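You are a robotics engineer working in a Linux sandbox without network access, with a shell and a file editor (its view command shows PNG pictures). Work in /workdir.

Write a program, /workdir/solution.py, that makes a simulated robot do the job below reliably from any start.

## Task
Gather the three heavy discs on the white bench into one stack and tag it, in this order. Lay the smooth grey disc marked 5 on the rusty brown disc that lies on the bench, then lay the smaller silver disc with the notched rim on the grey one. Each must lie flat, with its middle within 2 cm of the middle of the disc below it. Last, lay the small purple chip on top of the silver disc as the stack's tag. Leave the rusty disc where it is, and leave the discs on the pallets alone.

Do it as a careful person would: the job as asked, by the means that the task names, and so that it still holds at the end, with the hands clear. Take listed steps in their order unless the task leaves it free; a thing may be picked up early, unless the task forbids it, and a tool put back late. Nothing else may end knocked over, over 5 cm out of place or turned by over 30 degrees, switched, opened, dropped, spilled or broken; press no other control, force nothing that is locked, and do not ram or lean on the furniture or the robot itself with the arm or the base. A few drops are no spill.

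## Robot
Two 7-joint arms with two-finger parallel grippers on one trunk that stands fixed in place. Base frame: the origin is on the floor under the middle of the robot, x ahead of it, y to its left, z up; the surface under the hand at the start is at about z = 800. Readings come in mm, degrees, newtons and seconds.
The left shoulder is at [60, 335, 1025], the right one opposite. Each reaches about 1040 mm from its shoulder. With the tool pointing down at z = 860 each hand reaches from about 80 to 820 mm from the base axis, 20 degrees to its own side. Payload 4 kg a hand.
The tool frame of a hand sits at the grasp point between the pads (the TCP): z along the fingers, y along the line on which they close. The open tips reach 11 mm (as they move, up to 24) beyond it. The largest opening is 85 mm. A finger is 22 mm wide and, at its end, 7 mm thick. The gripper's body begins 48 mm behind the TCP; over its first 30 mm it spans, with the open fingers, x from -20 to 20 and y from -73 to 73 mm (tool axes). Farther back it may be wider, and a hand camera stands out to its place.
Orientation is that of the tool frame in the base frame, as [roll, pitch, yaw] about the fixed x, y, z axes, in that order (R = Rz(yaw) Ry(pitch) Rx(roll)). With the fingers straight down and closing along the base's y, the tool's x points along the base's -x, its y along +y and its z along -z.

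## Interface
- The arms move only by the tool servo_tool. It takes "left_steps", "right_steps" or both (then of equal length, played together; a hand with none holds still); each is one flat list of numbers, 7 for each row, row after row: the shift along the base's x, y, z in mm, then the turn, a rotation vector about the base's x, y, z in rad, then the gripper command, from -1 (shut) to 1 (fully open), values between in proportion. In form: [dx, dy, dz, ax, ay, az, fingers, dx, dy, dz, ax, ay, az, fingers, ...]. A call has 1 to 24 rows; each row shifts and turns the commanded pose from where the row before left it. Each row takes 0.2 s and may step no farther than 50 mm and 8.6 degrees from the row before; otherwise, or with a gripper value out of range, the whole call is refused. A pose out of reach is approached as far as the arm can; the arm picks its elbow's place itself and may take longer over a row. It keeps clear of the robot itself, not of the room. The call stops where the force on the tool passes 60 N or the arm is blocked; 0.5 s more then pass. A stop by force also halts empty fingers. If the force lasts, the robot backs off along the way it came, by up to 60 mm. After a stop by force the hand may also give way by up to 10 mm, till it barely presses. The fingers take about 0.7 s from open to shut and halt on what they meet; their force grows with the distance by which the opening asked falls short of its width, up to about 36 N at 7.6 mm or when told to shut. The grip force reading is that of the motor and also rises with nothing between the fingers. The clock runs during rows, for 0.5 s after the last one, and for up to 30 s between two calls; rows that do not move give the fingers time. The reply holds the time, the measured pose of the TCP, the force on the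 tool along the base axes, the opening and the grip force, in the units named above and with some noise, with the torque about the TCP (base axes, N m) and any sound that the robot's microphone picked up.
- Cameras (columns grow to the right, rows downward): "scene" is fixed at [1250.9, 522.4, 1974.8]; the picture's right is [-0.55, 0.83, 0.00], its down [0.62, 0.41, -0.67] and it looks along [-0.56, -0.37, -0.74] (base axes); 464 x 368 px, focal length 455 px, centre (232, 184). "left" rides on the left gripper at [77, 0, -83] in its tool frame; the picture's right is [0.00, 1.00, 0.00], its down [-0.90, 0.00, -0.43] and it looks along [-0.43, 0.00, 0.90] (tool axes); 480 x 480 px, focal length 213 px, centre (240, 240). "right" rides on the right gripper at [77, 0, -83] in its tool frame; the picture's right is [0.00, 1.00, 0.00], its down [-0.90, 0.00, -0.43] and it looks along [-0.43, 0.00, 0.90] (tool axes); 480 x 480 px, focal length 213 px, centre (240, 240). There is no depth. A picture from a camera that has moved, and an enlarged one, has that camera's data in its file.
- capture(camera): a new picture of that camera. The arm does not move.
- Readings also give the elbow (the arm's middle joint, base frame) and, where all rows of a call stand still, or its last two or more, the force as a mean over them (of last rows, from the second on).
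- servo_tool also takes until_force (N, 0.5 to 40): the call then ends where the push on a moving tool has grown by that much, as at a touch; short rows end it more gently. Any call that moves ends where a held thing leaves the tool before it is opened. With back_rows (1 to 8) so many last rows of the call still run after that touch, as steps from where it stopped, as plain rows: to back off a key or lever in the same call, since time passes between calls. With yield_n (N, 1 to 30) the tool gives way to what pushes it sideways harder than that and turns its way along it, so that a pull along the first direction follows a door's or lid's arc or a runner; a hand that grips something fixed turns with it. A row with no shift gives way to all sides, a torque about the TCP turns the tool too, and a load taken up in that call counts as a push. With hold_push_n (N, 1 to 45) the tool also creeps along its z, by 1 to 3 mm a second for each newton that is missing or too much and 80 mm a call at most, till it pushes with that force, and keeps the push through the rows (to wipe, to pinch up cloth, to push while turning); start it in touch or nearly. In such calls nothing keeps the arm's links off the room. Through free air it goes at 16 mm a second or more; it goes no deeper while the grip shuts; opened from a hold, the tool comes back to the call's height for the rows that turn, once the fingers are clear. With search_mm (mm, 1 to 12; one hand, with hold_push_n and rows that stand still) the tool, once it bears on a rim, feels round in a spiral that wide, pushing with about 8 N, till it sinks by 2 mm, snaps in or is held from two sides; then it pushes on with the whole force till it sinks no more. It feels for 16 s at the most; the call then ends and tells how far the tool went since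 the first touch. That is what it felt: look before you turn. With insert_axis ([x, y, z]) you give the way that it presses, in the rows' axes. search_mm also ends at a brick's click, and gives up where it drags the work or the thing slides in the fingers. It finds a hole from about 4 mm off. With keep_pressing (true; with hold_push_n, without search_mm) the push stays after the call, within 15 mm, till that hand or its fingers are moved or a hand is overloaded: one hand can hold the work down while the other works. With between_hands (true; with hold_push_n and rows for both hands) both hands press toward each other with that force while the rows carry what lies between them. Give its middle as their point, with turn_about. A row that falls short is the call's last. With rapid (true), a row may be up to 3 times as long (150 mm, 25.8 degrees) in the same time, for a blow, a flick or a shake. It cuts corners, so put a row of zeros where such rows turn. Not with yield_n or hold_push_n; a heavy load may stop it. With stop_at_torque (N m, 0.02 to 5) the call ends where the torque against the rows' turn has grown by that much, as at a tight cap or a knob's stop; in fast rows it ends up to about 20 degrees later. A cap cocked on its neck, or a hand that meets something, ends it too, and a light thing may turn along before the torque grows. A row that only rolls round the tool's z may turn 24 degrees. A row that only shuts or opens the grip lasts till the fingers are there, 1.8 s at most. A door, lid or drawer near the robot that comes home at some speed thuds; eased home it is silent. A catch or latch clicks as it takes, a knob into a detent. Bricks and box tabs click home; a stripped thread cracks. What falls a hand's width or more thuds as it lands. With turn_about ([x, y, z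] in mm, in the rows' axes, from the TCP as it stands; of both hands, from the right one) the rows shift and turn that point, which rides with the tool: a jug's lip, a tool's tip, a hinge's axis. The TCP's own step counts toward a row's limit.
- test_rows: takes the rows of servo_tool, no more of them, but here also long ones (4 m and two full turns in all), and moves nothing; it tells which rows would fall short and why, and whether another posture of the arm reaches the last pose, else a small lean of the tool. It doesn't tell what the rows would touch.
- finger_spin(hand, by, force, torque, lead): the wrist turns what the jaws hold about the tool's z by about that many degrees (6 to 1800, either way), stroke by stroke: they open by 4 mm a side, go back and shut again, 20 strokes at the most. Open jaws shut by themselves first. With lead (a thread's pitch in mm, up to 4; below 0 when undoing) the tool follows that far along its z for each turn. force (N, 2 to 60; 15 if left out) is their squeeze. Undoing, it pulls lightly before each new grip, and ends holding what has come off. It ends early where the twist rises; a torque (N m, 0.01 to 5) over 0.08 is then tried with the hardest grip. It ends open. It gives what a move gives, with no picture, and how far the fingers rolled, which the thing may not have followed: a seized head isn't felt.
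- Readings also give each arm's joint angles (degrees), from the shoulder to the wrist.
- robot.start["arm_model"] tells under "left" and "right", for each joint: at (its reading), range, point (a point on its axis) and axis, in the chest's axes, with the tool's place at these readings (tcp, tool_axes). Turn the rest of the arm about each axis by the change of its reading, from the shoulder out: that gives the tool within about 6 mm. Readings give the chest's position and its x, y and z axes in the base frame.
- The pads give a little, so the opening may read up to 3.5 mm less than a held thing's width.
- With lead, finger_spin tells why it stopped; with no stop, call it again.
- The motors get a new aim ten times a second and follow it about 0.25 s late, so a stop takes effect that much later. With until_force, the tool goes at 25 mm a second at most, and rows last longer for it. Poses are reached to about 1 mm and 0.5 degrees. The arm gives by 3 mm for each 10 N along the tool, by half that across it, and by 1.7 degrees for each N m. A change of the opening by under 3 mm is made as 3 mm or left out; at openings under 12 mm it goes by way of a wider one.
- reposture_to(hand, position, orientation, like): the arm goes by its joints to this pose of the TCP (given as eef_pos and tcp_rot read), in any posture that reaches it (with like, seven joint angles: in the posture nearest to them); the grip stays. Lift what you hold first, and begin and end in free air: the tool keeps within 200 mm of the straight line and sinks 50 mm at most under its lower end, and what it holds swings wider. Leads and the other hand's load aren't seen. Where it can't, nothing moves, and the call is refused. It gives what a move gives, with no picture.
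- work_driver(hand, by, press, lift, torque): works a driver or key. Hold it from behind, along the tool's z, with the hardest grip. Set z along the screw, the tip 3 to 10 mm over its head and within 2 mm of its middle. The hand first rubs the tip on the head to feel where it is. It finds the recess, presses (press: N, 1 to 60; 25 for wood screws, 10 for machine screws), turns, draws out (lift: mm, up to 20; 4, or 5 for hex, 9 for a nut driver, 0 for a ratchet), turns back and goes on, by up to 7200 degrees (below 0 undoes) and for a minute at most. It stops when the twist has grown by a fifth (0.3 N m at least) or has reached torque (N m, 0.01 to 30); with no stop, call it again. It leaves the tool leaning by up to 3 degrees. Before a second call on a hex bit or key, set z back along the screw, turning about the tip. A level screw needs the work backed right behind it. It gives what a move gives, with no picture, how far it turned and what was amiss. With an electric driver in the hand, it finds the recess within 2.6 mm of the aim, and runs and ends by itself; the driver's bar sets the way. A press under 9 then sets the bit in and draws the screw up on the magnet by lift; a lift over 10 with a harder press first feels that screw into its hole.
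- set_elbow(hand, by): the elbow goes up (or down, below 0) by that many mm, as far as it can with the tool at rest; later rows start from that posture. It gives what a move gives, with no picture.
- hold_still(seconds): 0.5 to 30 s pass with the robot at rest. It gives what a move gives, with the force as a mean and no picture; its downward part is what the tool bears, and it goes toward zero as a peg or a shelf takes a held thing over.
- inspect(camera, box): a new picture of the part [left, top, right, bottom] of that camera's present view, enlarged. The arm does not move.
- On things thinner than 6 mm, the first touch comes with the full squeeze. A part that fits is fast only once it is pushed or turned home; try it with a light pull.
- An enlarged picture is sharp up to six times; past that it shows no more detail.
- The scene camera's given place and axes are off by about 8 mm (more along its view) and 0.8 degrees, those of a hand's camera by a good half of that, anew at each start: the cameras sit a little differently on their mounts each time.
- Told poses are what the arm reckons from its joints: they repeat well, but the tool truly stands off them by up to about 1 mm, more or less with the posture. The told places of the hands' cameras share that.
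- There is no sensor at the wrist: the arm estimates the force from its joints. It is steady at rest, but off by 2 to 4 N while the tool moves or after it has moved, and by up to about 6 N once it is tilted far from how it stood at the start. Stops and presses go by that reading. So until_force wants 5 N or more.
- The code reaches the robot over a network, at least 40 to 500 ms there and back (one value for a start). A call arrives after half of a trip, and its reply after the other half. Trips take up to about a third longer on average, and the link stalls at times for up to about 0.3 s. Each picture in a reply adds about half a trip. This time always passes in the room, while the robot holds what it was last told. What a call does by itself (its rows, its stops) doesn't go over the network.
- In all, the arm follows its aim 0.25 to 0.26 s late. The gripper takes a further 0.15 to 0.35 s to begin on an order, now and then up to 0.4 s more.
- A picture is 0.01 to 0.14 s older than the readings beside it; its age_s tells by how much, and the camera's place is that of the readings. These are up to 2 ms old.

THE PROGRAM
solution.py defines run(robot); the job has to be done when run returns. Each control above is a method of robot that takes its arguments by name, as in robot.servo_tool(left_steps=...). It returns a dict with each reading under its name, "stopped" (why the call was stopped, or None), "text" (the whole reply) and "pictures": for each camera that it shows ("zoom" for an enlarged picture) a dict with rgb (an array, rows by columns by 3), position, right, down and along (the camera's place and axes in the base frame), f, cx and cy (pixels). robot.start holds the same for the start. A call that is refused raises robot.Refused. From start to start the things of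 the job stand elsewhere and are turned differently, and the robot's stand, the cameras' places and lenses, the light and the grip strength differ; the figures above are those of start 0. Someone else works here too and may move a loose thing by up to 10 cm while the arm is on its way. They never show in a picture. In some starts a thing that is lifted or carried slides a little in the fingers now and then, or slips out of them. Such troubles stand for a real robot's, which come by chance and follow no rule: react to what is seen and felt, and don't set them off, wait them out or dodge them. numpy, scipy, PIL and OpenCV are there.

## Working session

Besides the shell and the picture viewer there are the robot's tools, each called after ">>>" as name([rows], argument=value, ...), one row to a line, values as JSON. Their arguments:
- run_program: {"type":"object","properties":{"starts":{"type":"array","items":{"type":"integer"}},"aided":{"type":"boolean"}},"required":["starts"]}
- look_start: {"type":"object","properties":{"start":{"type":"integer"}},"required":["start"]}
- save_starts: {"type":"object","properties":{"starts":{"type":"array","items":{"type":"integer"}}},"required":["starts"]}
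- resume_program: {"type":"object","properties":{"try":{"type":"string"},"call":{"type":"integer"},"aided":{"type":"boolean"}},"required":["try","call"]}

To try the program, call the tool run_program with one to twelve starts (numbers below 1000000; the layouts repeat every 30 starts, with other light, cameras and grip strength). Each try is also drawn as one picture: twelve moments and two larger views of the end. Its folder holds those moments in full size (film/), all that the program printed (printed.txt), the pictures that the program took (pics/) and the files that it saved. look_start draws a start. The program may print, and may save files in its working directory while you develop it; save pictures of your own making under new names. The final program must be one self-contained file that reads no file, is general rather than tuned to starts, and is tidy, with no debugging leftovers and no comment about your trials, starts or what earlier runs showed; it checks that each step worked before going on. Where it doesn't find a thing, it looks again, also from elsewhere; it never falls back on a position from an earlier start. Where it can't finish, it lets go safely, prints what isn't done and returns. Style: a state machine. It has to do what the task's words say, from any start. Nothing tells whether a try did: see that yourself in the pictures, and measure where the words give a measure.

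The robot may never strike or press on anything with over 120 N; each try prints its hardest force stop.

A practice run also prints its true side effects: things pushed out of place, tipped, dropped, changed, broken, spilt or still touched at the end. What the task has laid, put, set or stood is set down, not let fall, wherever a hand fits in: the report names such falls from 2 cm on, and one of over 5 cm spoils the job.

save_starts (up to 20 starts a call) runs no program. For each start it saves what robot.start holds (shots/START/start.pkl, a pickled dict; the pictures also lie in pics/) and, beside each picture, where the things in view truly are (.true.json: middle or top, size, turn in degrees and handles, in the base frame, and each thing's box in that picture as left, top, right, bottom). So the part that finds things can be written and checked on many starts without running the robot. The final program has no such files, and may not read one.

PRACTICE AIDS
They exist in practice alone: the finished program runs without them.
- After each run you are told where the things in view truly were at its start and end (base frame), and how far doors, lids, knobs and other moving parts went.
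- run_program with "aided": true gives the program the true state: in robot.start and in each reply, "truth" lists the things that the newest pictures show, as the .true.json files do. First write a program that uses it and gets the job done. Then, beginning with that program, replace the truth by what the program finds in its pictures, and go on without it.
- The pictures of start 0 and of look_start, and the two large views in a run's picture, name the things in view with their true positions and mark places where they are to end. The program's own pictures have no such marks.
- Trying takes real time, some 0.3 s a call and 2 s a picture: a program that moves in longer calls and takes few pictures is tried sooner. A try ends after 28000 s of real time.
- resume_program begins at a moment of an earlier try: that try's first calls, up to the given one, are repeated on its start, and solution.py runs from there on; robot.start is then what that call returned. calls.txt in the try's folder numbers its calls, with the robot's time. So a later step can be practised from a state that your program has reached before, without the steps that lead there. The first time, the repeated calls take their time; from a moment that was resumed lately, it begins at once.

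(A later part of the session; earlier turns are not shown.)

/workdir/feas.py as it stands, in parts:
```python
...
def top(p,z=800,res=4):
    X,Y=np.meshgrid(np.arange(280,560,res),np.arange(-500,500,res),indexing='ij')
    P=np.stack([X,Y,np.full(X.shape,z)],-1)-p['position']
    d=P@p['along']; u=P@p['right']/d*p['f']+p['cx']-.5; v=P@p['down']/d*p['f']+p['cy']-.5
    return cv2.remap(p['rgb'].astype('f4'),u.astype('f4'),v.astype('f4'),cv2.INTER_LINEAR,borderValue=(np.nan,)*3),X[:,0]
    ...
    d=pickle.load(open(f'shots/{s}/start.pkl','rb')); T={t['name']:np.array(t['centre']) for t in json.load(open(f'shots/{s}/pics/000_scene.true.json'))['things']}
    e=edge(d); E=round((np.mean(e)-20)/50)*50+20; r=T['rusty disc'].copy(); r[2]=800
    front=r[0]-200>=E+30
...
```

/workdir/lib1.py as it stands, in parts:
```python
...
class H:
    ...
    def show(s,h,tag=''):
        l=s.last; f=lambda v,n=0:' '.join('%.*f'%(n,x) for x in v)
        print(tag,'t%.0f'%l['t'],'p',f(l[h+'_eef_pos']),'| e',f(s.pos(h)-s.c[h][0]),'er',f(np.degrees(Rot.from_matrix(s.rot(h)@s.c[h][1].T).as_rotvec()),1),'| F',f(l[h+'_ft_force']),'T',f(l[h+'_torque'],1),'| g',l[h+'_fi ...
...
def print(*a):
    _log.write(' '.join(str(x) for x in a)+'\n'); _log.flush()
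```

View /workdir/pics/m.png

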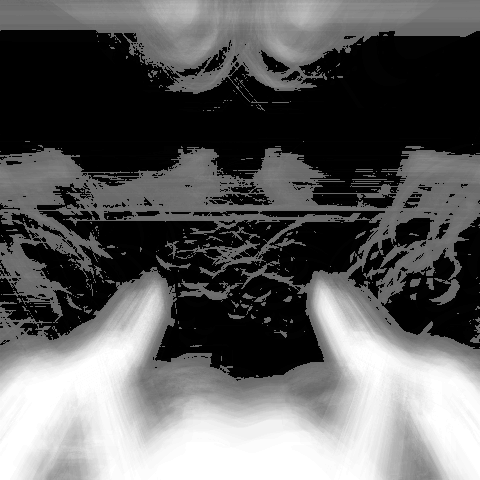

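```bash
cd /workdir; python3 -c "
import pickle,numpy as np,glob,cv2
from PIL import Image
rows=[]
for s in (2,5,15,16):
    D=pickle.load(open(f'runs/010_start{s}/data.pkl','rb'))
    rows.append(np.hstack([cv2.resize(D[i]['pic']['rgb'][:380],(360,285),interpolation=cv2.INTER_AREA) for i in (0,1,3,6)]))
Image.fromarray(np.vstack(rows)).save('pics/m.png')"
```

```text
(no output)
```

View /workdir/pics/m.png

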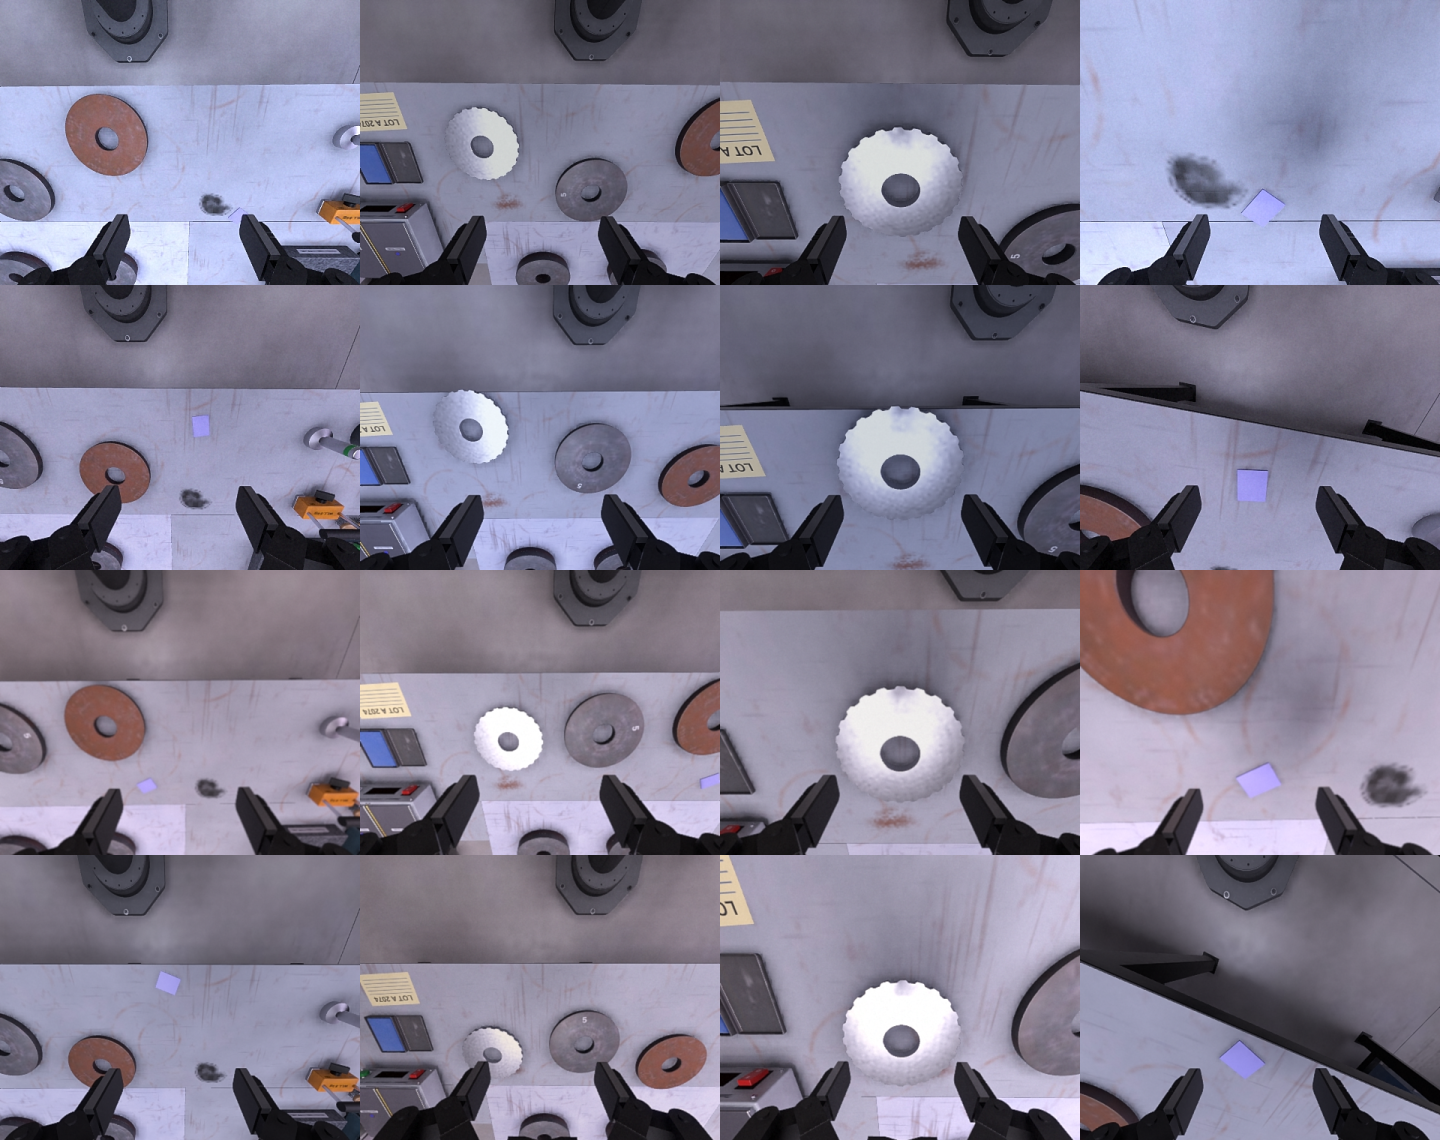

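```bash
mkdir -p /workdir/src; cd /workdir/src; cat > a_head.py <<'EOF'
"""Stack the grey and the silver disc on the rusty one and tag the stack with the purple chip.

The discs are wider than the jaws and too heavy for an outstretched arm, so each is pinched by
its ring wall (one finger in the bore, one on the rim) and always rests on something: it is
dragged beside the stack, its leading edge is lifted onto the stack, and then its trailing edge
is lifted and it is slid to the middle. The hand cameras check the outcome of every step, and
the next step is chosen from what they show. Lengths are in mm, angles in degrees.
"""
from collections import Counter, namedtuple
from itertools import product

import cv2
import numpy as np
from scipy.ndimage import map_coordinates
from scipy.optimize import least_squares
from scipy.sparse.csgraph import dijkstra
from scipy.spatial.transform import Rotation

Disc = namedtuple("Disc", "name radius height weight")
RUSTY = Disc("rusty disc", 94.5, 18.0, 36.0)
GREY = Disc("grey disc", 96.5, 18.0, 37.0)
SILVER = Disc("silver disc", 87.0, 16.0, 27.0)
BELOW = {GREY: RUSTY, SILVER: GREY}
BORE = 28.0
CHIP = (50.0, 40.0, 3.0)

BENCH_Z = 800.0
BENCH_DEPTH = 400.0
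UP = np.array([0.0, 0.0, 1.0])
FINGERS_DOWN = np.diag([-1.0, 1.0, -1.0])


# ---------------------------------------------------------------- geometry

def norm(vectors):
    return np.linalg.norm(vectors, axis=-1)


def heading(angle):
    """Level unit vectors (x, y) at the given angles from the base's x."""
    angle = np.radians(angle)
    return np.stack([np.cos(angle), np.sin(angle)], axis=-1)


def bearing(vector):
    return np.degrees(np.arctan2(vector[..., 1], vector[..., 0]))


def wrap(angle):
    return (angle + 180.0) % 360.0 - 180.0


def at_height(xy, z):
    xy = np.asarray(xy, float)
    return np.concatenate([xy, np.broadcast_to(z, xy.shape[:-1])[..., None]], axis=-1)


def yawed(angle):
    return Rotation.from_euler("z", angle, degrees=True).as_matrix()


def tipped(toward, tilt):
    """The rotations that raise the side facing `toward` by `tilt`."""
    axis = at_height(heading(np.asarray(toward) - 90.0), 0.0)
    return Rotation.from_rotvec(axis * np.radians(tilt)[..., None]).as_matrix()


def distance_to_segment(point, start, end):
    span = end - start
    share = np.sum((point - start) * span, -1) / np.maximum(np.sum(span * span, -1), 1e-9)
    return norm(start + np.clip(share, 0, 1)[..., None] * span - point)


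# The top of a stack: its middle, its radius and its height over the bench.
Stack = namedtuple("Stack", "xy radius height")

# How a disc lies: the middle of its underside, and its turn from lying flat.
Lie = namedtuple("Lie", "base turn")


def resting(disc, xy, stack):
    """How a disc lies at xy (one place or many): on the bench, leaning on the stack or on it."""
    xy = np.asarray(xy, float)
    tilt = rise = toward = np.zeros(xy.shape[:-1])
    if stack is not None:
        beyond = norm(stack.xy - xy) - stack.radius
        toward = bearing(stack.xy - xy)
        for _ in range(4):
            tilt = np.arctan2(stack.height, np.maximum(beyond, 0) + disc.radius * np.cos(tilt))
        tilt = np.where((beyond > 0) & (beyond < disc.radius - 2), tilt, 0.0)
        rise = np.where(beyond <= 0, stack.height, disc.radius * np.sin(tilt))
    return Lie(at_height(xy, BENCH_Z + rise), tipped(toward, np.degrees(tilt)))


def circle(lie, radius, level, count):
    """Points of a circle about a disc's axis, `level` over its underside."""
    local = at_height(radius * heading(np.arange(count) * 360.0 / count), level)
    return lie.base[..., None, :] + local @ np.swapaxes(lie.turn, -1, -2)


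def hidden_by(disc, lie, points, eye):
    """Which of the points the disc hides from the eye."""
    points = (points - lie.base) @ lie.turn
    eye = (eye - lie.base) @ lie.turn
    hidden = np.zeros(len(points), bool)
    for level in np.linspace(1.0, disc.height, 5):
        share = (level - points[:, 2]) / (eye[2] - points[:, 2])
        reach = norm(points[:, :2] + share[:, None] * (eye[:2] - points[:, :2]))
        hidden |= (share > 1e-3) & (reach < disc.radius) & (reach > BORE)
    return hidden

EOF
cat > b_vision.py <<'EOF'

# ---------------------------------------------------------------- vision

# The part of a hand's picture that the open gripper can cover (left half, mirrored).
GRIPPER_OUTLINE = np.array([(0, 330), (75, 315), (125, 258), (172, 258), (174, 310), (162, 362),
                            (240, 368), (240, 480), (0, 480)])


class View:
    """A picture with its camera. `mount` is the camera's shift (mm) and turn (rad) on its mount."""

    def __init__(self, picture, mount=np.zeros(6), on_hand=True):
        self.picture = picture
        self.remount(mount)
        self.rgb = cv2.GaussianBlur(picture["rgb"].astype(np.float32), (0, 0), 0.8)
        free = np.zeros(self.rgb.shape[:2], np.uint8)
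        free[3:-3, 3:-3] = 1
        if on_hand:
            cv2.fillPoly(free, [GRIPPER_OUTLINE, GRIPPER_OUTLINE * (-1, 1) + (479, 0)], 0)
        self.free = free.astype(bool)
        gx = cv2.Sobel(self.rgb, cv2.CV_32F, 1, 0, scale=0.125)
        gy = cv2.Sobel(self.rgb, cv2.CV_32F, 0, 1, scale=0.125)
        xx, yy, xy = (gx * gx).mean(-1), (gy * gy).mean(-1), (gx * gy).mean(-1)
        edges = np.dstack([xx - yy, 2 * xy]) / (xx + yy + 9.0)[..., None]
        self.edges = cv2.GaussianBlur(edges, (0, 0), 0.8) @ np.array([1, 1j], np.complex64)
        self.log_rgb = np.log(self.rgb + 10.0)

    def remount(self, mount):
        axes = np.column_stack([self.picture[k] for k in ("right", "down", "along")])
        self.eye = self.picture["position"] + axes @ mount[:3]
        self.axes = axes @ Rotation.from_rotvec(mount[3:]).as_matrix()

    def project(self, points):
        """Pixels of points, as column + 1j * row."""
        local = (points - self.eye) @ self.axes
        scale = self.picture["f"] / np.maximum(local[..., 2], 1.0)
        return (local[..., 0] * scale + self.picture["cx"] - 0.5
                + 1j * (local[..., 1] * scale + self.picture["cy"] - 0.5))

    def onto_plane(self, pixels, point, normal):
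        rays = np.stack([pixels.real + 0.5 - self.picture["cx"],
                         pixels.imag + 0.5 - self.picture["cy"],
                         np.full(pixels.shape, self.picture["f"])], axis=-1) @ self.axes.T
        return self.eye + rays * ((point - self.eye) @ normal / (rays @ normal))[..., None]

    def index(self, pixels):
        rows, columns = self.free.shape
        return (np.clip(np.rint(pixels.imag), 0, rows - 1).astype(int),
                np.clip(np.rint(pixels.real), 0, columns - 1).astype(int))

    def sample(self, image, points):
        """The colours of an image of this view at points, and which of the points are in sight."""
        pixels = self.project(points)
        where = [pixels.imag, pixels.real]
        colours = [map_coordinates(image[..., k], where, order=1, mode="nearest") for k in range(3)]
        return np.stack(colours, axis=-1), self.free[self.index(pixels)]

    def edge_support(self, ring):
        """For each point of closed curves, how well an edge runs along there, and if it is in sight."""
        pixels = self.project(ring)
        tangent = np.roll(pixels, -1, -1) - np.roll(pixels, 1, -1)
        across = -(tangent / np.maximum(np.abs(tangent), 1e-6)) ** 2
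        index = self.index(pixels)
        return (self.edges[index] * across.conj()).real * self.free[index], self.free[index]


def grid(xs, ys):
    return np.stack(np.meshgrid(xs, ys, indexing="ij"), axis=-1)


def grid_around(xy, span, step):
    offsets = np.arange(-span, span + step / 2, step)
    return (xy + grid(offsets, offsets)).reshape(-1, 2)


def redness(view, disc, lie):
    """The share of a disc's visible face that is rust-coloured."""
    index = view.index(view.project(circle(lie, (disc.radius + BORE) / 2, disc.height, 16)))
    red = view.log_rgb[..., 0] - view.log_rgb[..., 1] > 0.17
    return (red[index] & view.free[index]).sum(-1) / np.maximum(view.free[index].sum(-1), 1)


def disc_scores(view, disc, places, stack):
    """How well the picture shows the disc's rim, bore and colour at each of the places (0 to 1)."""
    lie = resting(disc, places, stack)
    score = 0.0
    for radius, count, weight in ((disc.radius - 1.0, 48, 0.6), (BORE, 24, 0.4)):
        support, seen = view.edge_support(circle(lie, radius, disc.height, count))
        score = score + weight * support.sum(-1) / np.maximum(seen.sum(-1), 0.7 * count)
    red = redness(view, disc, lie)
    return score * np.clip(1.6 * (red if disc is RUSTY else 1 - red), 0, 1)


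def edge_pixels(view, lie, radius, level, window, covers=()):
    """Pixels of the strongest edge within `window` of a circle, where no disc of `covers` hides it."""
    count = 96 if radius > BORE else 48
    offsets = np.arange(-window - 0.5, window + 0.6, 0.5)
    rings = np.stack([circle(lie, radius + offset, level, count) for offset in offsets], axis=1)
    colours, seen = view.sample(view.rgb, rings)
    change = norm(colours[:, 2:] - colours[:, :-2])
    peak = change.argmax(1)
    good = seen.all(1) & (change.max(1) > 4.0) & (peak > 0) & (peak < change.shape[1] - 1)
    for disc, cover in covers:
        good &= ~hidden_by(disc, cover, circle(lie, radius, level, count), view.eye)
    return view.project(rings[np.arange(count), peak + 1][good])


def radial_errors(view, pixels, lie, radius, level):
    normal = lie.turn[:, 2]
    middle = lie.base + level * normal
    return norm(view.onto_plane(pixels, middle, normal) - middle) - radius


def refine_disc(view, disc, xy, stack):
    """Fit the top edges of rim and bore. Returns the middle and the pixels of the two edges."""
    lie = resting(disc, xy, stack)
    radii = np.array([disc.radius, BORE])
    fit = np.zeros(4)
    for window in (5.0, 3.5):
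        moved = Lie(lie.base + at_height(fit[:2], 0.0), lie.turn)
        edges = [edge_pixels(view, moved, radius, disc.height, window) for radius in radii + fit[2:]]

        def errors(trial):
            there = Lie(lie.base + at_height(trial[:2], 0.0), lie.turn)
            return np.concatenate([radial_errors(view, pixels, there, radius, disc.height)
                                   for pixels, radius in zip(edges, radii + trial[2:])]
                                  + [0.3 * trial])
        fit = least_squares(errors, fit, loss="soft_l1", f_scale=0.7).x
    return xy + fit[:2], edges


def find_disc(view, disc, places, stack):
    """The best of the places for the disc, refined: (score, middle, edge pixels)."""
    best = places[disc_scores(view, disc, places, stack).argmax()]
    places = grid_around(best, 5.0, 1.0)
    scores = disc_scores(view, disc, places, stack)
    return (scores.max(), *refine_disc(view, disc, places[scores.argmax()], stack))


def find_bench_edge(views):
    """The x of the bench's near edge: the long straight step from the floor up to the bright top."""
    xs, ys = np.arange(250.0, 600.0, 2.0), np.arange(-450.0, 451.0, 10.0)
    steps = []
    for view in views:
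        colours, seen = view.sample(view.log_rgb, at_height(grid(xs, ys), BENCH_Z))
        step = colours[6:, :, 2] - colours[:-6, :, 2]
        steps.append(np.ma.masked_array(step, ~(seen[6:] & seen[:-6])))
    profile = np.ma.median(np.ma.hstack(steps), axis=1).filled(0.0)
    profile = np.convolve(profile, np.ones(5) / 5, "same")
    return xs[3 + profile.argmax()] if profile.max() > 0.04 else None


Chip = namedtuple("Chip", "xy yaw")


def find_chip(view, xs, ys, z):
    """The purple rectangle of the chip's size on the level z, over the grid: (score, chip)."""
    step = xs[1] - xs[0]
    colours, seen = view.sample(view.log_rgb, at_height(grid(xs, ys), z + CHIP[2]))
    purple = np.where(seen, colours @ np.array([0.5, -1.0, 0.5]), np.nan).astype(np.float32)
    bluish = np.where(seen, colours @ np.array([0.0, -1.0, 1.0]), np.nan).astype(np.float32)
    if not seen.any():
        return 0.0, None
    purple = np.nan_to_num(np.clip(np.minimum(purple - np.nanmedian(purple),
                                              bluish - np.nanmedian(bluish) + 0.02), 0.0, 0.08))
    offsets = np.arange(-np.ceil(45 / step), np.ceil(45 / step) + 1) * step
    best = (0.0, None)
    for yaw in np.arange(0.0, 180.0, 3.0 * step):
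        local = np.abs(grid(offsets, offsets) @ np.column_stack([heading(yaw), heading(yaw + 90)]))
        outside = (local - np.array(CHIP[:2]) / 2).max(-1)
        inner = np.clip(0.5 - outside / step, 0, 1)
        border = (outside < 10.0) * (1 - inner)
        match = cv2.filter2D(purple, -1, inner / inner.sum() - border / border.sum(),
                             borderType=cv2.BORDER_CONSTANT)
        i, j = np.unravel_index(match.argmax(), match.shape)
        if match[i, j] / 0.08 > best[0]:
            best = (match[i, j] / 0.08, Chip(np.array([xs[i], ys[j]]), yaw))
    return best

EOF
cat > ../tv.py <<'EOF'
import pickle,glob,json,time,sys
exec(open('src/a_head.py').read()+open('src/b_vision.py').read())
N={'rusty disc':RUSTY,'steel disc':GREY,'turned disc':SILVER}
def truth(s): return {t['name']:t for t in json.load(open(f'shots/{s%30}/pics/000_scene.true.json'))['things']}
for d in sorted(glob.glob('runs/010_*')):
    s=int(d.split('start')[1]); T=truth(s); D=pickle.load(open(d+'/data.pkl','rb')); t0=time.time()
    V=[View(x['pic']) for x in D]; e=find_bench_edge(V[:2]); out=[s,e]
    pl=grid(np.arange(e+20,e+400,5.),np.arange(-650,450,5.)).reshape(-1,2)
    for n,disc in N.items():
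        c=np.array(T[n]['centre'][:2]); v=V[0 if n[0]=='r' else 1]
        sc=disc_scores(v,disc,pl,None); far=norm(pl-c)>25
        r=find_disc(v,disc,pl,None); out.append('%s %.2f/%.2f %s'%(n[:2],r[0],sc[far].max(),(r[1]-c).round(0)))
    c=np.array(T['plastic chip']['centre'][:2]); r=find_chip(V[0],np.arange(e,e+420,3.),np.arange(-200,750,3.),800); out.append('chip %.2f %s'%(r[0],(r[1].xy-c).round()))
    print(*out,'%.1fs'%(time.time()-t0)); out=[]
    for x,v in list(zip(D,V))[2:6]:
        c=np.array(T[x['tag']]['centre'][:2]); r=find_disc(v,N[x['tag']],grid_around(c+7,120,4.),None)
        out.append('%s %.2f %s %d/%d'%(x['tag'][:2],r[0],(r[1]-c).round(1),len(r[2][0]),len(r[2][1])))
    c=np.array(T['plastic chip']['centre'][:2]); r=find_chip(V[6],c[0]+np.arange(-120,120,1.),c[1]+np.arange(-120,120,1.),800)
    print('     ',*out,'chip %.2f %s %.0f'%(r[0],(r[1].xy-c).round(),wrap(2*(r[1].yaw-T['plastic chip']['yaw']))/2))
EOF
cd ..; python3 tv.py
```

```text
1 472.0 ru 0.81/0.27 [8. 2.] st 0.62/0.49 [4. 2.] tu 0.79/0.34 [ 3. -4.] chip 0.70 [-4. 11.] 1.8s
      st 0.36 [ 3.8 -1.8] 74/96 tu 0.57 [ 4.3 -1.9] 73/96 ru 0.42 [5.6 4.9] 69/94 ru 0.39 [6.2 3.4] 78/95 chip 0.70 [3. 4.] -1
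15 476.0 ru 0.86/0.16 [ 7. -8.] st 0.72/0.54 [-9.  3.] tu 0.89/0.32 [-9.  1.] chip 0.63 [5. 1.] 1.6s
      st 0.57 [-7.3  1.5] 79/96 tu 0.71 [-6.7  1.5] 76/48 ru 0.85 [ 6.4 -3.5] 69/48 ru 0.85 [ 1.5 -7. ] 80/48 chip 0.82 [ 7. -3.] 0
16 474.0 ru 0.48/0.22 [-5.  2.] st 0.72/0.53 [-4.  2.] tu 0.62/0.42 [-6. 10.] chip 0.79 [ 5. -4.] 1.9s
      st 0.47 [-3.1  3.4] 41/48 tu 0.46 [-2.   3.4] 65/48 ru 0.84 [ 3.8 -3.2] 71/48 ru 0.83 [ 1.6 -4.7] 80/48 chip 0.84 [ 4. -2.] 1
2 426.0 ru 0.89/0.26 [4. 9.] st 0.70/0.49 [6. 3.] tu 0.64/0.35 [3. 3.] chip 0.32 [ -77. -656.] 1.9s
      st 0.76 [4.4 3.3] 74/48 tu 0.60 [5.6 2.9] 77/48 ru 0.89 [2.1 5.1] 72/47 ru 0.87 [ 4.  -1.5] 81/44 chip 0.83 [1. 5.] -1
20 366.0 ru 0.88/0.12 [-1.  0.] st 0.69/0.46 [-7.  4.] tu 0.73/0.33 [-10.   0.] chip 0.79 [ 0. -1.] 1.6s
      st 0.44 [-7.2  2.2] 77/96 tu 0.55 [-7.   0.8] 82/96 ru 0.78 [-2.5  0.3] 72/48 ru 0.69 [-3.4  0.3] 81/47 chip 0.87 [-3.  1.] -3
3 470.0 ru 0.88/0.22 [-2. -3.] st 0.74/0.52 [-2. -9.] tu 0.83/0.32 [-3. -5.] chip 0.30 [-13.  -2.] 1.6s
      st 0.66 [-2.4 -3.4] 78/48 tu 0.56 [-1.7 -3.2] 76/48 ru 0.81 [-1.1 -3.6] 72/47 ru 0.81 [-2.3 -1.2] 82/48 chip 0.82 [-2. -4.] 1
5 464.0 ru 0.84/0.41 [-12.  -2.] st 0.71/0.44 [0. 3.] tu 0.59/0.37 [ 0. -0.] chip 0.78 [-9. -3.] 1.9s
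      st 0.55 [-0.5  1.8] 77/96 tu 0.49 [0.1 2.1] 76/48 ru 0.85 [-9.9 -2.9] 75/46 ru 0.85 [-7.2  3.8] 82/48 chip 0.85 [-10.  -4.] -1
8 372.0 ru 0.87/0.14 [2. 1.] st 0.77/0.49 [-0. -3.] tu 0.62/0.33 [-0. -3.] chip 0.63 [-7.  7.] 1.8s
      st 0.74 [-0.3 -1.1] 77/48 tu 0.56 [-0.1 -0.6] 78/48 ru 0.79 [0.7 0.1] 72/46 ru 0.69 [ 1.1 -0.8] 81/46 chip 0.82 [0. 1.] 1
```

```bash
cd /workdir; ls; echo; cat src/a_head.py; echo -----; cat src/b_vision.py
```

```text
feas.py
kin.py
last.sh
lib0.py
lib1.py
mont.py
pics
runs
shots
solution.py
src
start0
top.py
tv.py

"""Stack the grey and the silver disc on the rusty one and tag the stack with the purple chip.

The discs are wider than the jaws and too heavy for an outstretched arm, so each is pinched by
its ring wall (one finger in the bore, one on the rim) and always rests on something: it is
dragged beside the stack, its leading edge is lifted onto the stack, and then its trailing edge
is lifted and it is slid to the middle. The hand cameras check the outcome of every step, and
the next step is chosen from what they show. Lengths are in mm, angles in degrees.
"""
from collections import Counter, namedtuple
from itertools import product

import cv2
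import numpy as np
from scipy.ndimage import map_coordinates
from scipy.optimize import least_squares
from scipy.sparse.csgraph import dijkstra
from scipy.spatial.transform import Rotation

Disc = namedtuple("Disc", "name radius height weight")
RUSTY = Disc("rusty disc", 94.5, 18.0, 36.0)
GREY = Disc("grey disc", 96.5, 18.0, 37.0)
SILVER = Disc("silver disc", 87.0, 16.0, 27.0)
BELOW = {GREY: RUSTY, SILVER: GREY}
BORE = 28.0
CHIP = (50.0, 40.0, 3.0)

BENCH_Z = 800.0
BENCH_DEPTH = 400.0
UP = np.array([0.0, 0.0, 1.0])
FINGERS_DOWN = np.diag([-1.0, 1.0, -1.0])


# ---------------------------------------------------------------- geometry

def norm(vectors):
    return np.linalg.norm(vectors, axis=-1)


def heading(angle):
    """Level unit vectors (x, y) at the given angles from the base's x."""
    angle = np.radians(angle)
    return np.stack([np.cos(angle), np.sin(angle)], axis=-1)


def bearing(vector):
    return np.degrees(np.arctan2(vector[..., 1], vector[..., 0]))


def wrap(angle):
    return (angle + 180.0) % 360.0 - 180.0


def at_height(xy, z):
    xy = np.asarray(xy, float)
    return np.concatenate([xy, np.broadcast_to(z, xy.shape[:-1])[..., None]], axis=-1)


def yawed(angle):
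    return Rotation.from_euler("z", angle, degrees=True).as_matrix()


def tipped(toward, tilt):
    """The rotations that raise the side facing `toward` by `tilt`."""
    axis = at_height(heading(np.asarray(toward) - 90.0), 0.0)
    return Rotation.from_rotvec(axis * np.radians(tilt)[..., None]).as_matrix()


def distance_to_segment(point, start, end):
    span = end - start
    share = np.sum((point - start) * span, -1) / np.maximum(np.sum(span * span, -1), 1e-9)
    return norm(start + np.clip(share, 0, 1)[..., None] * span - point)


# The top of a stack: its middle, its radius and its height over the bench.
Stack = namedtuple("Stack", "xy radius height")

# How a disc lies: the middle of its underside, and its turn from lying flat.
Lie = namedtuple("Lie", "base turn")


def resting(disc, xy, stack):
    """How a disc lies at xy (one place or many): on the bench, leaning on the stack or on it."""
    xy = np.asarray(xy, float)
    tilt = rise = toward = np.zeros(xy.shape[:-1])
    if stack is not None:
        beyond = norm(stack.xy - xy) - stack.radius
        toward = bearing(stack.xy - xy)
        for _ in range(4):
            tilt = np.arctan2(stack.height, np.maximum(beyond, 0) + disc.radius * np.cos(tilt))
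        tilt = np.where((beyond > 0) & (beyond < disc.radius - 2), tilt, 0.0)
        rise = np.where(beyond <= 0, stack.height, disc.radius * np.sin(tilt))
    return Lie(at_height(xy, BENCH_Z + rise), tipped(toward, np.degrees(tilt)))


def circle(lie, radius, level, count):
    """Points of a circle about a disc's axis, `level` over its underside."""
    local = at_height(radius * heading(np.arange(count) * 360.0 / count), level)
    return lie.base[..., None, :] + local @ np.swapaxes(lie.turn, -1, -2)


def hidden_by(disc, lie, points, eye):
    """Which of the points the disc hides from the eye."""
    points = (points - lie.base) @ lie.turn
    eye = (eye - lie.base) @ lie.turn
    hidden = np.zeros(len(points), bool)
    for level in np.linspace(1.0, disc.height, 5):
        share = (level - points[:, 2]) / (eye[2] - points[:, 2])
        reach = norm(points[:, :2] + share[:, None] * (eye[:2] - points[:, :2]))
        hidden |= (share > 1e-3) & (reach < disc.radius) & (reach > BORE)
    return hidden

-----

# ---------------------------------------------------------------- vision

# The part of a hand's picture that the open gripper can cover (left half, mirrored).
GRIPPER_OUTLINE = np.array([(0, 330), (75, 315), (125, 258), (172, 258), (174, 310), (162, 362),
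                            (240, 368), (240, 480), (0, 480)])


class View:
    """A picture with its camera. `mount` is the camera's shift (mm) and turn (rad) on its mount."""

    def __init__(self, picture, mount=np.zeros(6), on_hand=True):
        self.picture = picture
        self.remount(mount)
        self.rgb = cv2.GaussianBlur(picture["rgb"].astype(np.float32), (0, 0), 0.8)
        free = np.zeros(self.rgb.shape[:2], np.uint8)
        free[3:-3, 3:-3] = 1
        if on_hand:
            cv2.fillPoly(free, [GRIPPER_OUTLINE, GRIPPER_OUTLINE * (-1, 1) + (479, 0)], 0)
        self.free = free.astype(bool)
        gx = cv2.Sobel(self.rgb, cv2.CV_32F, 1, 0, scale=0.125)
        gy = cv2.Sobel(self.rgb, cv2.CV_32F, 0, 1, scale=0.125)
        xx, yy, xy = (gx * gx).mean(-1), (gy * gy).mean(-1), (gx * gy).mean(-1)
        edges = np.dstack([xx - yy, 2 * xy]) / (xx + yy + 9.0)[..., None]
        self.edges = cv2.GaussianBlur(edges, (0, 0), 0.8) @ np.array([1, 1j], np.complex64)
        self.log_rgb = np.log(self.rgb + 10.0)

    def remount(self, mount):
        axes = np.column_stack([self.picture[k] for k in ("right", "down", "along")])
        self.eye = self.picture["position"] + axes @ mount[:3]
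        self.axes = axes @ Rotation.from_rotvec(mount[3:]).as_matrix()

    def project(self, points):
        """Pixels of points, as column + 1j * row."""
        local = (points - self.eye) @ self.axes
        scale = self.picture["f"] / np.maximum(local[..., 2], 1.0)
        return (local[..., 0] * scale + self.picture["cx"] - 0.5
                + 1j * (local[..., 1] * scale + self.picture["cy"] - 0.5))

    def onto_plane(self, pixels, point, normal):
        rays = np.stack([pixels.real + 0.5 - self.picture["cx"],
                         pixels.imag + 0.5 - self.picture["cy"],
                         np.full(pixels.shape, self.picture["f"])], axis=-1) @ self.axes.T
        return self.eye + rays * ((point - self.eye) @ normal / (rays @ normal))[..., None]

    def index(self, pixels):
        rows, columns = self.free.shape
        return (np.clip(np.rint(pixels.imag), 0, rows - 1).astype(int),
                np.clip(np.rint(pixels.real), 0, columns - 1).astype(int))

    def sample(self, image, points):
        """The colours of an image of this view at points, and which of the points are in sight."""
        pixels = self.project(points)
        where = [pixels.imag, pixels.real]
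        colours = [map_coordinates(image[..., k], where, order=1, mode="nearest") for k in range(3)]
        return np.stack(colours, axis=-1), self.free[self.index(pixels)]

    def edge_support(self, ring):
        """For each point of closed curves, how well an edge runs along there, and if it is in sight."""
        pixels = self.project(ring)
        tangent = np.roll(pixels, -1, -1) - np.roll(pixels, 1, -1)
        across = -(tangent / np.maximum(np.abs(tangent), 1e-6)) ** 2
        index = self.index(pixels)
        return (self.edges[index] * across.conj()).real * self.free[index], self.free[index]


def grid(xs, ys):
    return np.stack(np.meshgrid(xs, ys, indexing="ij"), axis=-1)


def grid_around(xy, span, step):
    offsets = np.arange(-span, span + step / 2, step)
    return (xy + grid(offsets, offsets)).reshape(-1, 2)


def redness(view, disc, lie):
    """The share of a disc's visible face that is rust-coloured."""
    index = view.index(view.project(circle(lie, (disc.radius + BORE) / 2, disc.height, 16)))
    red = view.log_rgb[..., 0] - view.log_rgb[..., 1] > 0.17
    return (red[index] & view.free[index]).sum(-1) / np.maximum(view.free[index].sum(-1), 1)


def disc_scores(view, disc, places, stack):
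    """How well the picture shows the disc's rim, bore and colour at each of the places (0 to 1)."""
    lie = resting(disc, places, stack)
    score = 0.0
    for radius, count, weight in ((disc.radius - 1.0, 48, 0.6), (BORE, 24, 0.4)):
        support, seen = view.edge_support(circle(lie, radius, disc.height, count))
        score = score + weight * support.sum(-1) / np.maximum(seen.sum(-1), 0.7 * count)
    red = redness(view, disc, lie)
    return score * np.clip(1.6 * (red if disc is RUSTY else 1 - red), 0, 1)


def edge_pixels(view, lie, radius, level, window, covers=()):
    """Pixels of the strongest edge within `window` of a circle, where no disc of `covers` hides it."""
    count = 96 if radius > BORE else 48
    offsets = np.arange(-window - 0.5, window + 0.6, 0.5)
    rings = np.stack([circle(lie, radius + offset, level, count) for offset in offsets], axis=1)
    colours, seen = view.sample(view.rgb, rings)
    change = norm(colours[:, 2:] - colours[:, :-2])
    peak = change.argmax(1)
    good = seen.all(1) & (change.max(1) > 4.0) & (peak > 0) & (peak < change.shape[1] - 1)
    for disc, cover in covers:
        good &= ~hidden_by(disc, cover, circle(lie, radius, level, count), view.eye)
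    return view.project(rings[np.arange(count), peak + 1][good])


def radial_errors(view, pixels, lie, radius, level):
    normal = lie.turn[:, 2]
    middle = lie.base + level * normal
    return norm(view.onto_plane(pixels, middle, normal) - middle) - radius


def refine_disc(view, disc, xy, stack):
    """Fit the top edges of rim and bore. Returns the middle and the pixels of the two edges."""
    lie = resting(disc, xy, stack)
    radii = np.array([disc.radius, BORE])
    fit = np.zeros(4)
    for window in (5.0, 3.5):
        moved = Lie(lie.base + at_height(fit[:2], 0.0), lie.turn)
        edges = [edge_pixels(view, moved, radius, disc.height, window) for radius in radii + fit[2:]]

        def errors(trial):
            there = Lie(lie.base + at_height(trial[:2], 0.0), lie.turn)
            return np.concatenate([radial_errors(view, pixels, there, radius, disc.height)
                                   for pixels, radius in zip(edges, radii + trial[2:])]
                                  + [0.3 * trial])
        fit = least_squares(errors, fit, loss="soft_l1", f_scale=0.7).x
    return xy + fit[:2], edges


def find_disc(view, disc, places, stack):
    """The best of the places for the disc, refined: (score, middle, edge pixels)."""
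    best = places[disc_scores(view, disc, places, stack).argmax()]
    places = grid_around(best, 5.0, 1.0)
    scores = disc_scores(view, disc, places, stack)
    return (scores.max(), *refine_disc(view, disc, places[scores.argmax()], stack))


def find_bench_edge(views):
    """The x of the bench's near edge: the long straight step from the floor up to the bright top."""
    xs, ys = np.arange(250.0, 600.0, 2.0), np.arange(-450.0, 451.0, 10.0)
    steps = []
    for view in views:
        colours, seen = view.sample(view.log_rgb, at_height(grid(xs, ys), BENCH_Z))
        step = colours[6:, :, 2] - colours[:-6, :, 2]
        steps.append(np.ma.masked_array(step, ~(seen[6:] & seen[:-6])))
    profile = np.ma.median(np.ma.hstack(steps), axis=1).filled(0.0)
    profile = np.convolve(profile, np.ones(5) / 5, "same")
    return xs[3 + profile.argmax()] if profile.max() > 0.04 else None


Chip = namedtuple("Chip", "xy yaw")


def find_chip(view, xs, ys, z):
    """The purple rectangle of the chip's size on the level z, over the grid: (score, chip)."""
    step = xs[1] - xs[0]
    colours, seen = view.sample(view.log_rgb, at_height(grid(xs, ys), z + CHIP[2]))
    purple = np.where(seen, colours @ np.array([0.5, -1.0, 0.5]), np.nan).astype(np.float32)
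    bluish = np.where(seen, colours @ np.array([0.0, -1.0, 1.0]), np.nan).astype(np.float32)
    if not seen.any():
        return 0.0, None
    purple = np.nan_to_num(np.clip(np.minimum(purple - np.nanmedian(purple),
                                              bluish - np.nanmedian(bluish) + 0.02), 0.0, 0.08))
    offsets = np.arange(-np.ceil(45 / step), np.ceil(45 / step) + 1) * step
    best = (0.0, None)
    for yaw in np.arange(0.0, 180.0, 3.0 * step):
        local = np.abs(grid(offsets, offsets) @ np.column_stack([heading(yaw), heading(yaw + 90)]))
        outside = (local - np.array(CHIP[:2]) / 2).max(-1)
        inner = np.clip(0.5 - outside / step, 0, 1)
        border = (outside < 10.0) * (1 - inner)
        match = cv2.filter2D(purple, -1, inner / inner.sum() - border / border.sum(),
                             borderType=cv2.BORDER_CONSTANT)
        i, j = np.unravel_index(match.argmax(), match.shape)
        if match[i, j] / 0.08 > best[0]:
            best = (match[i, j] / 0.08, Chip(np.array([xs[i], ys[j]]), yaw))
    return best
```

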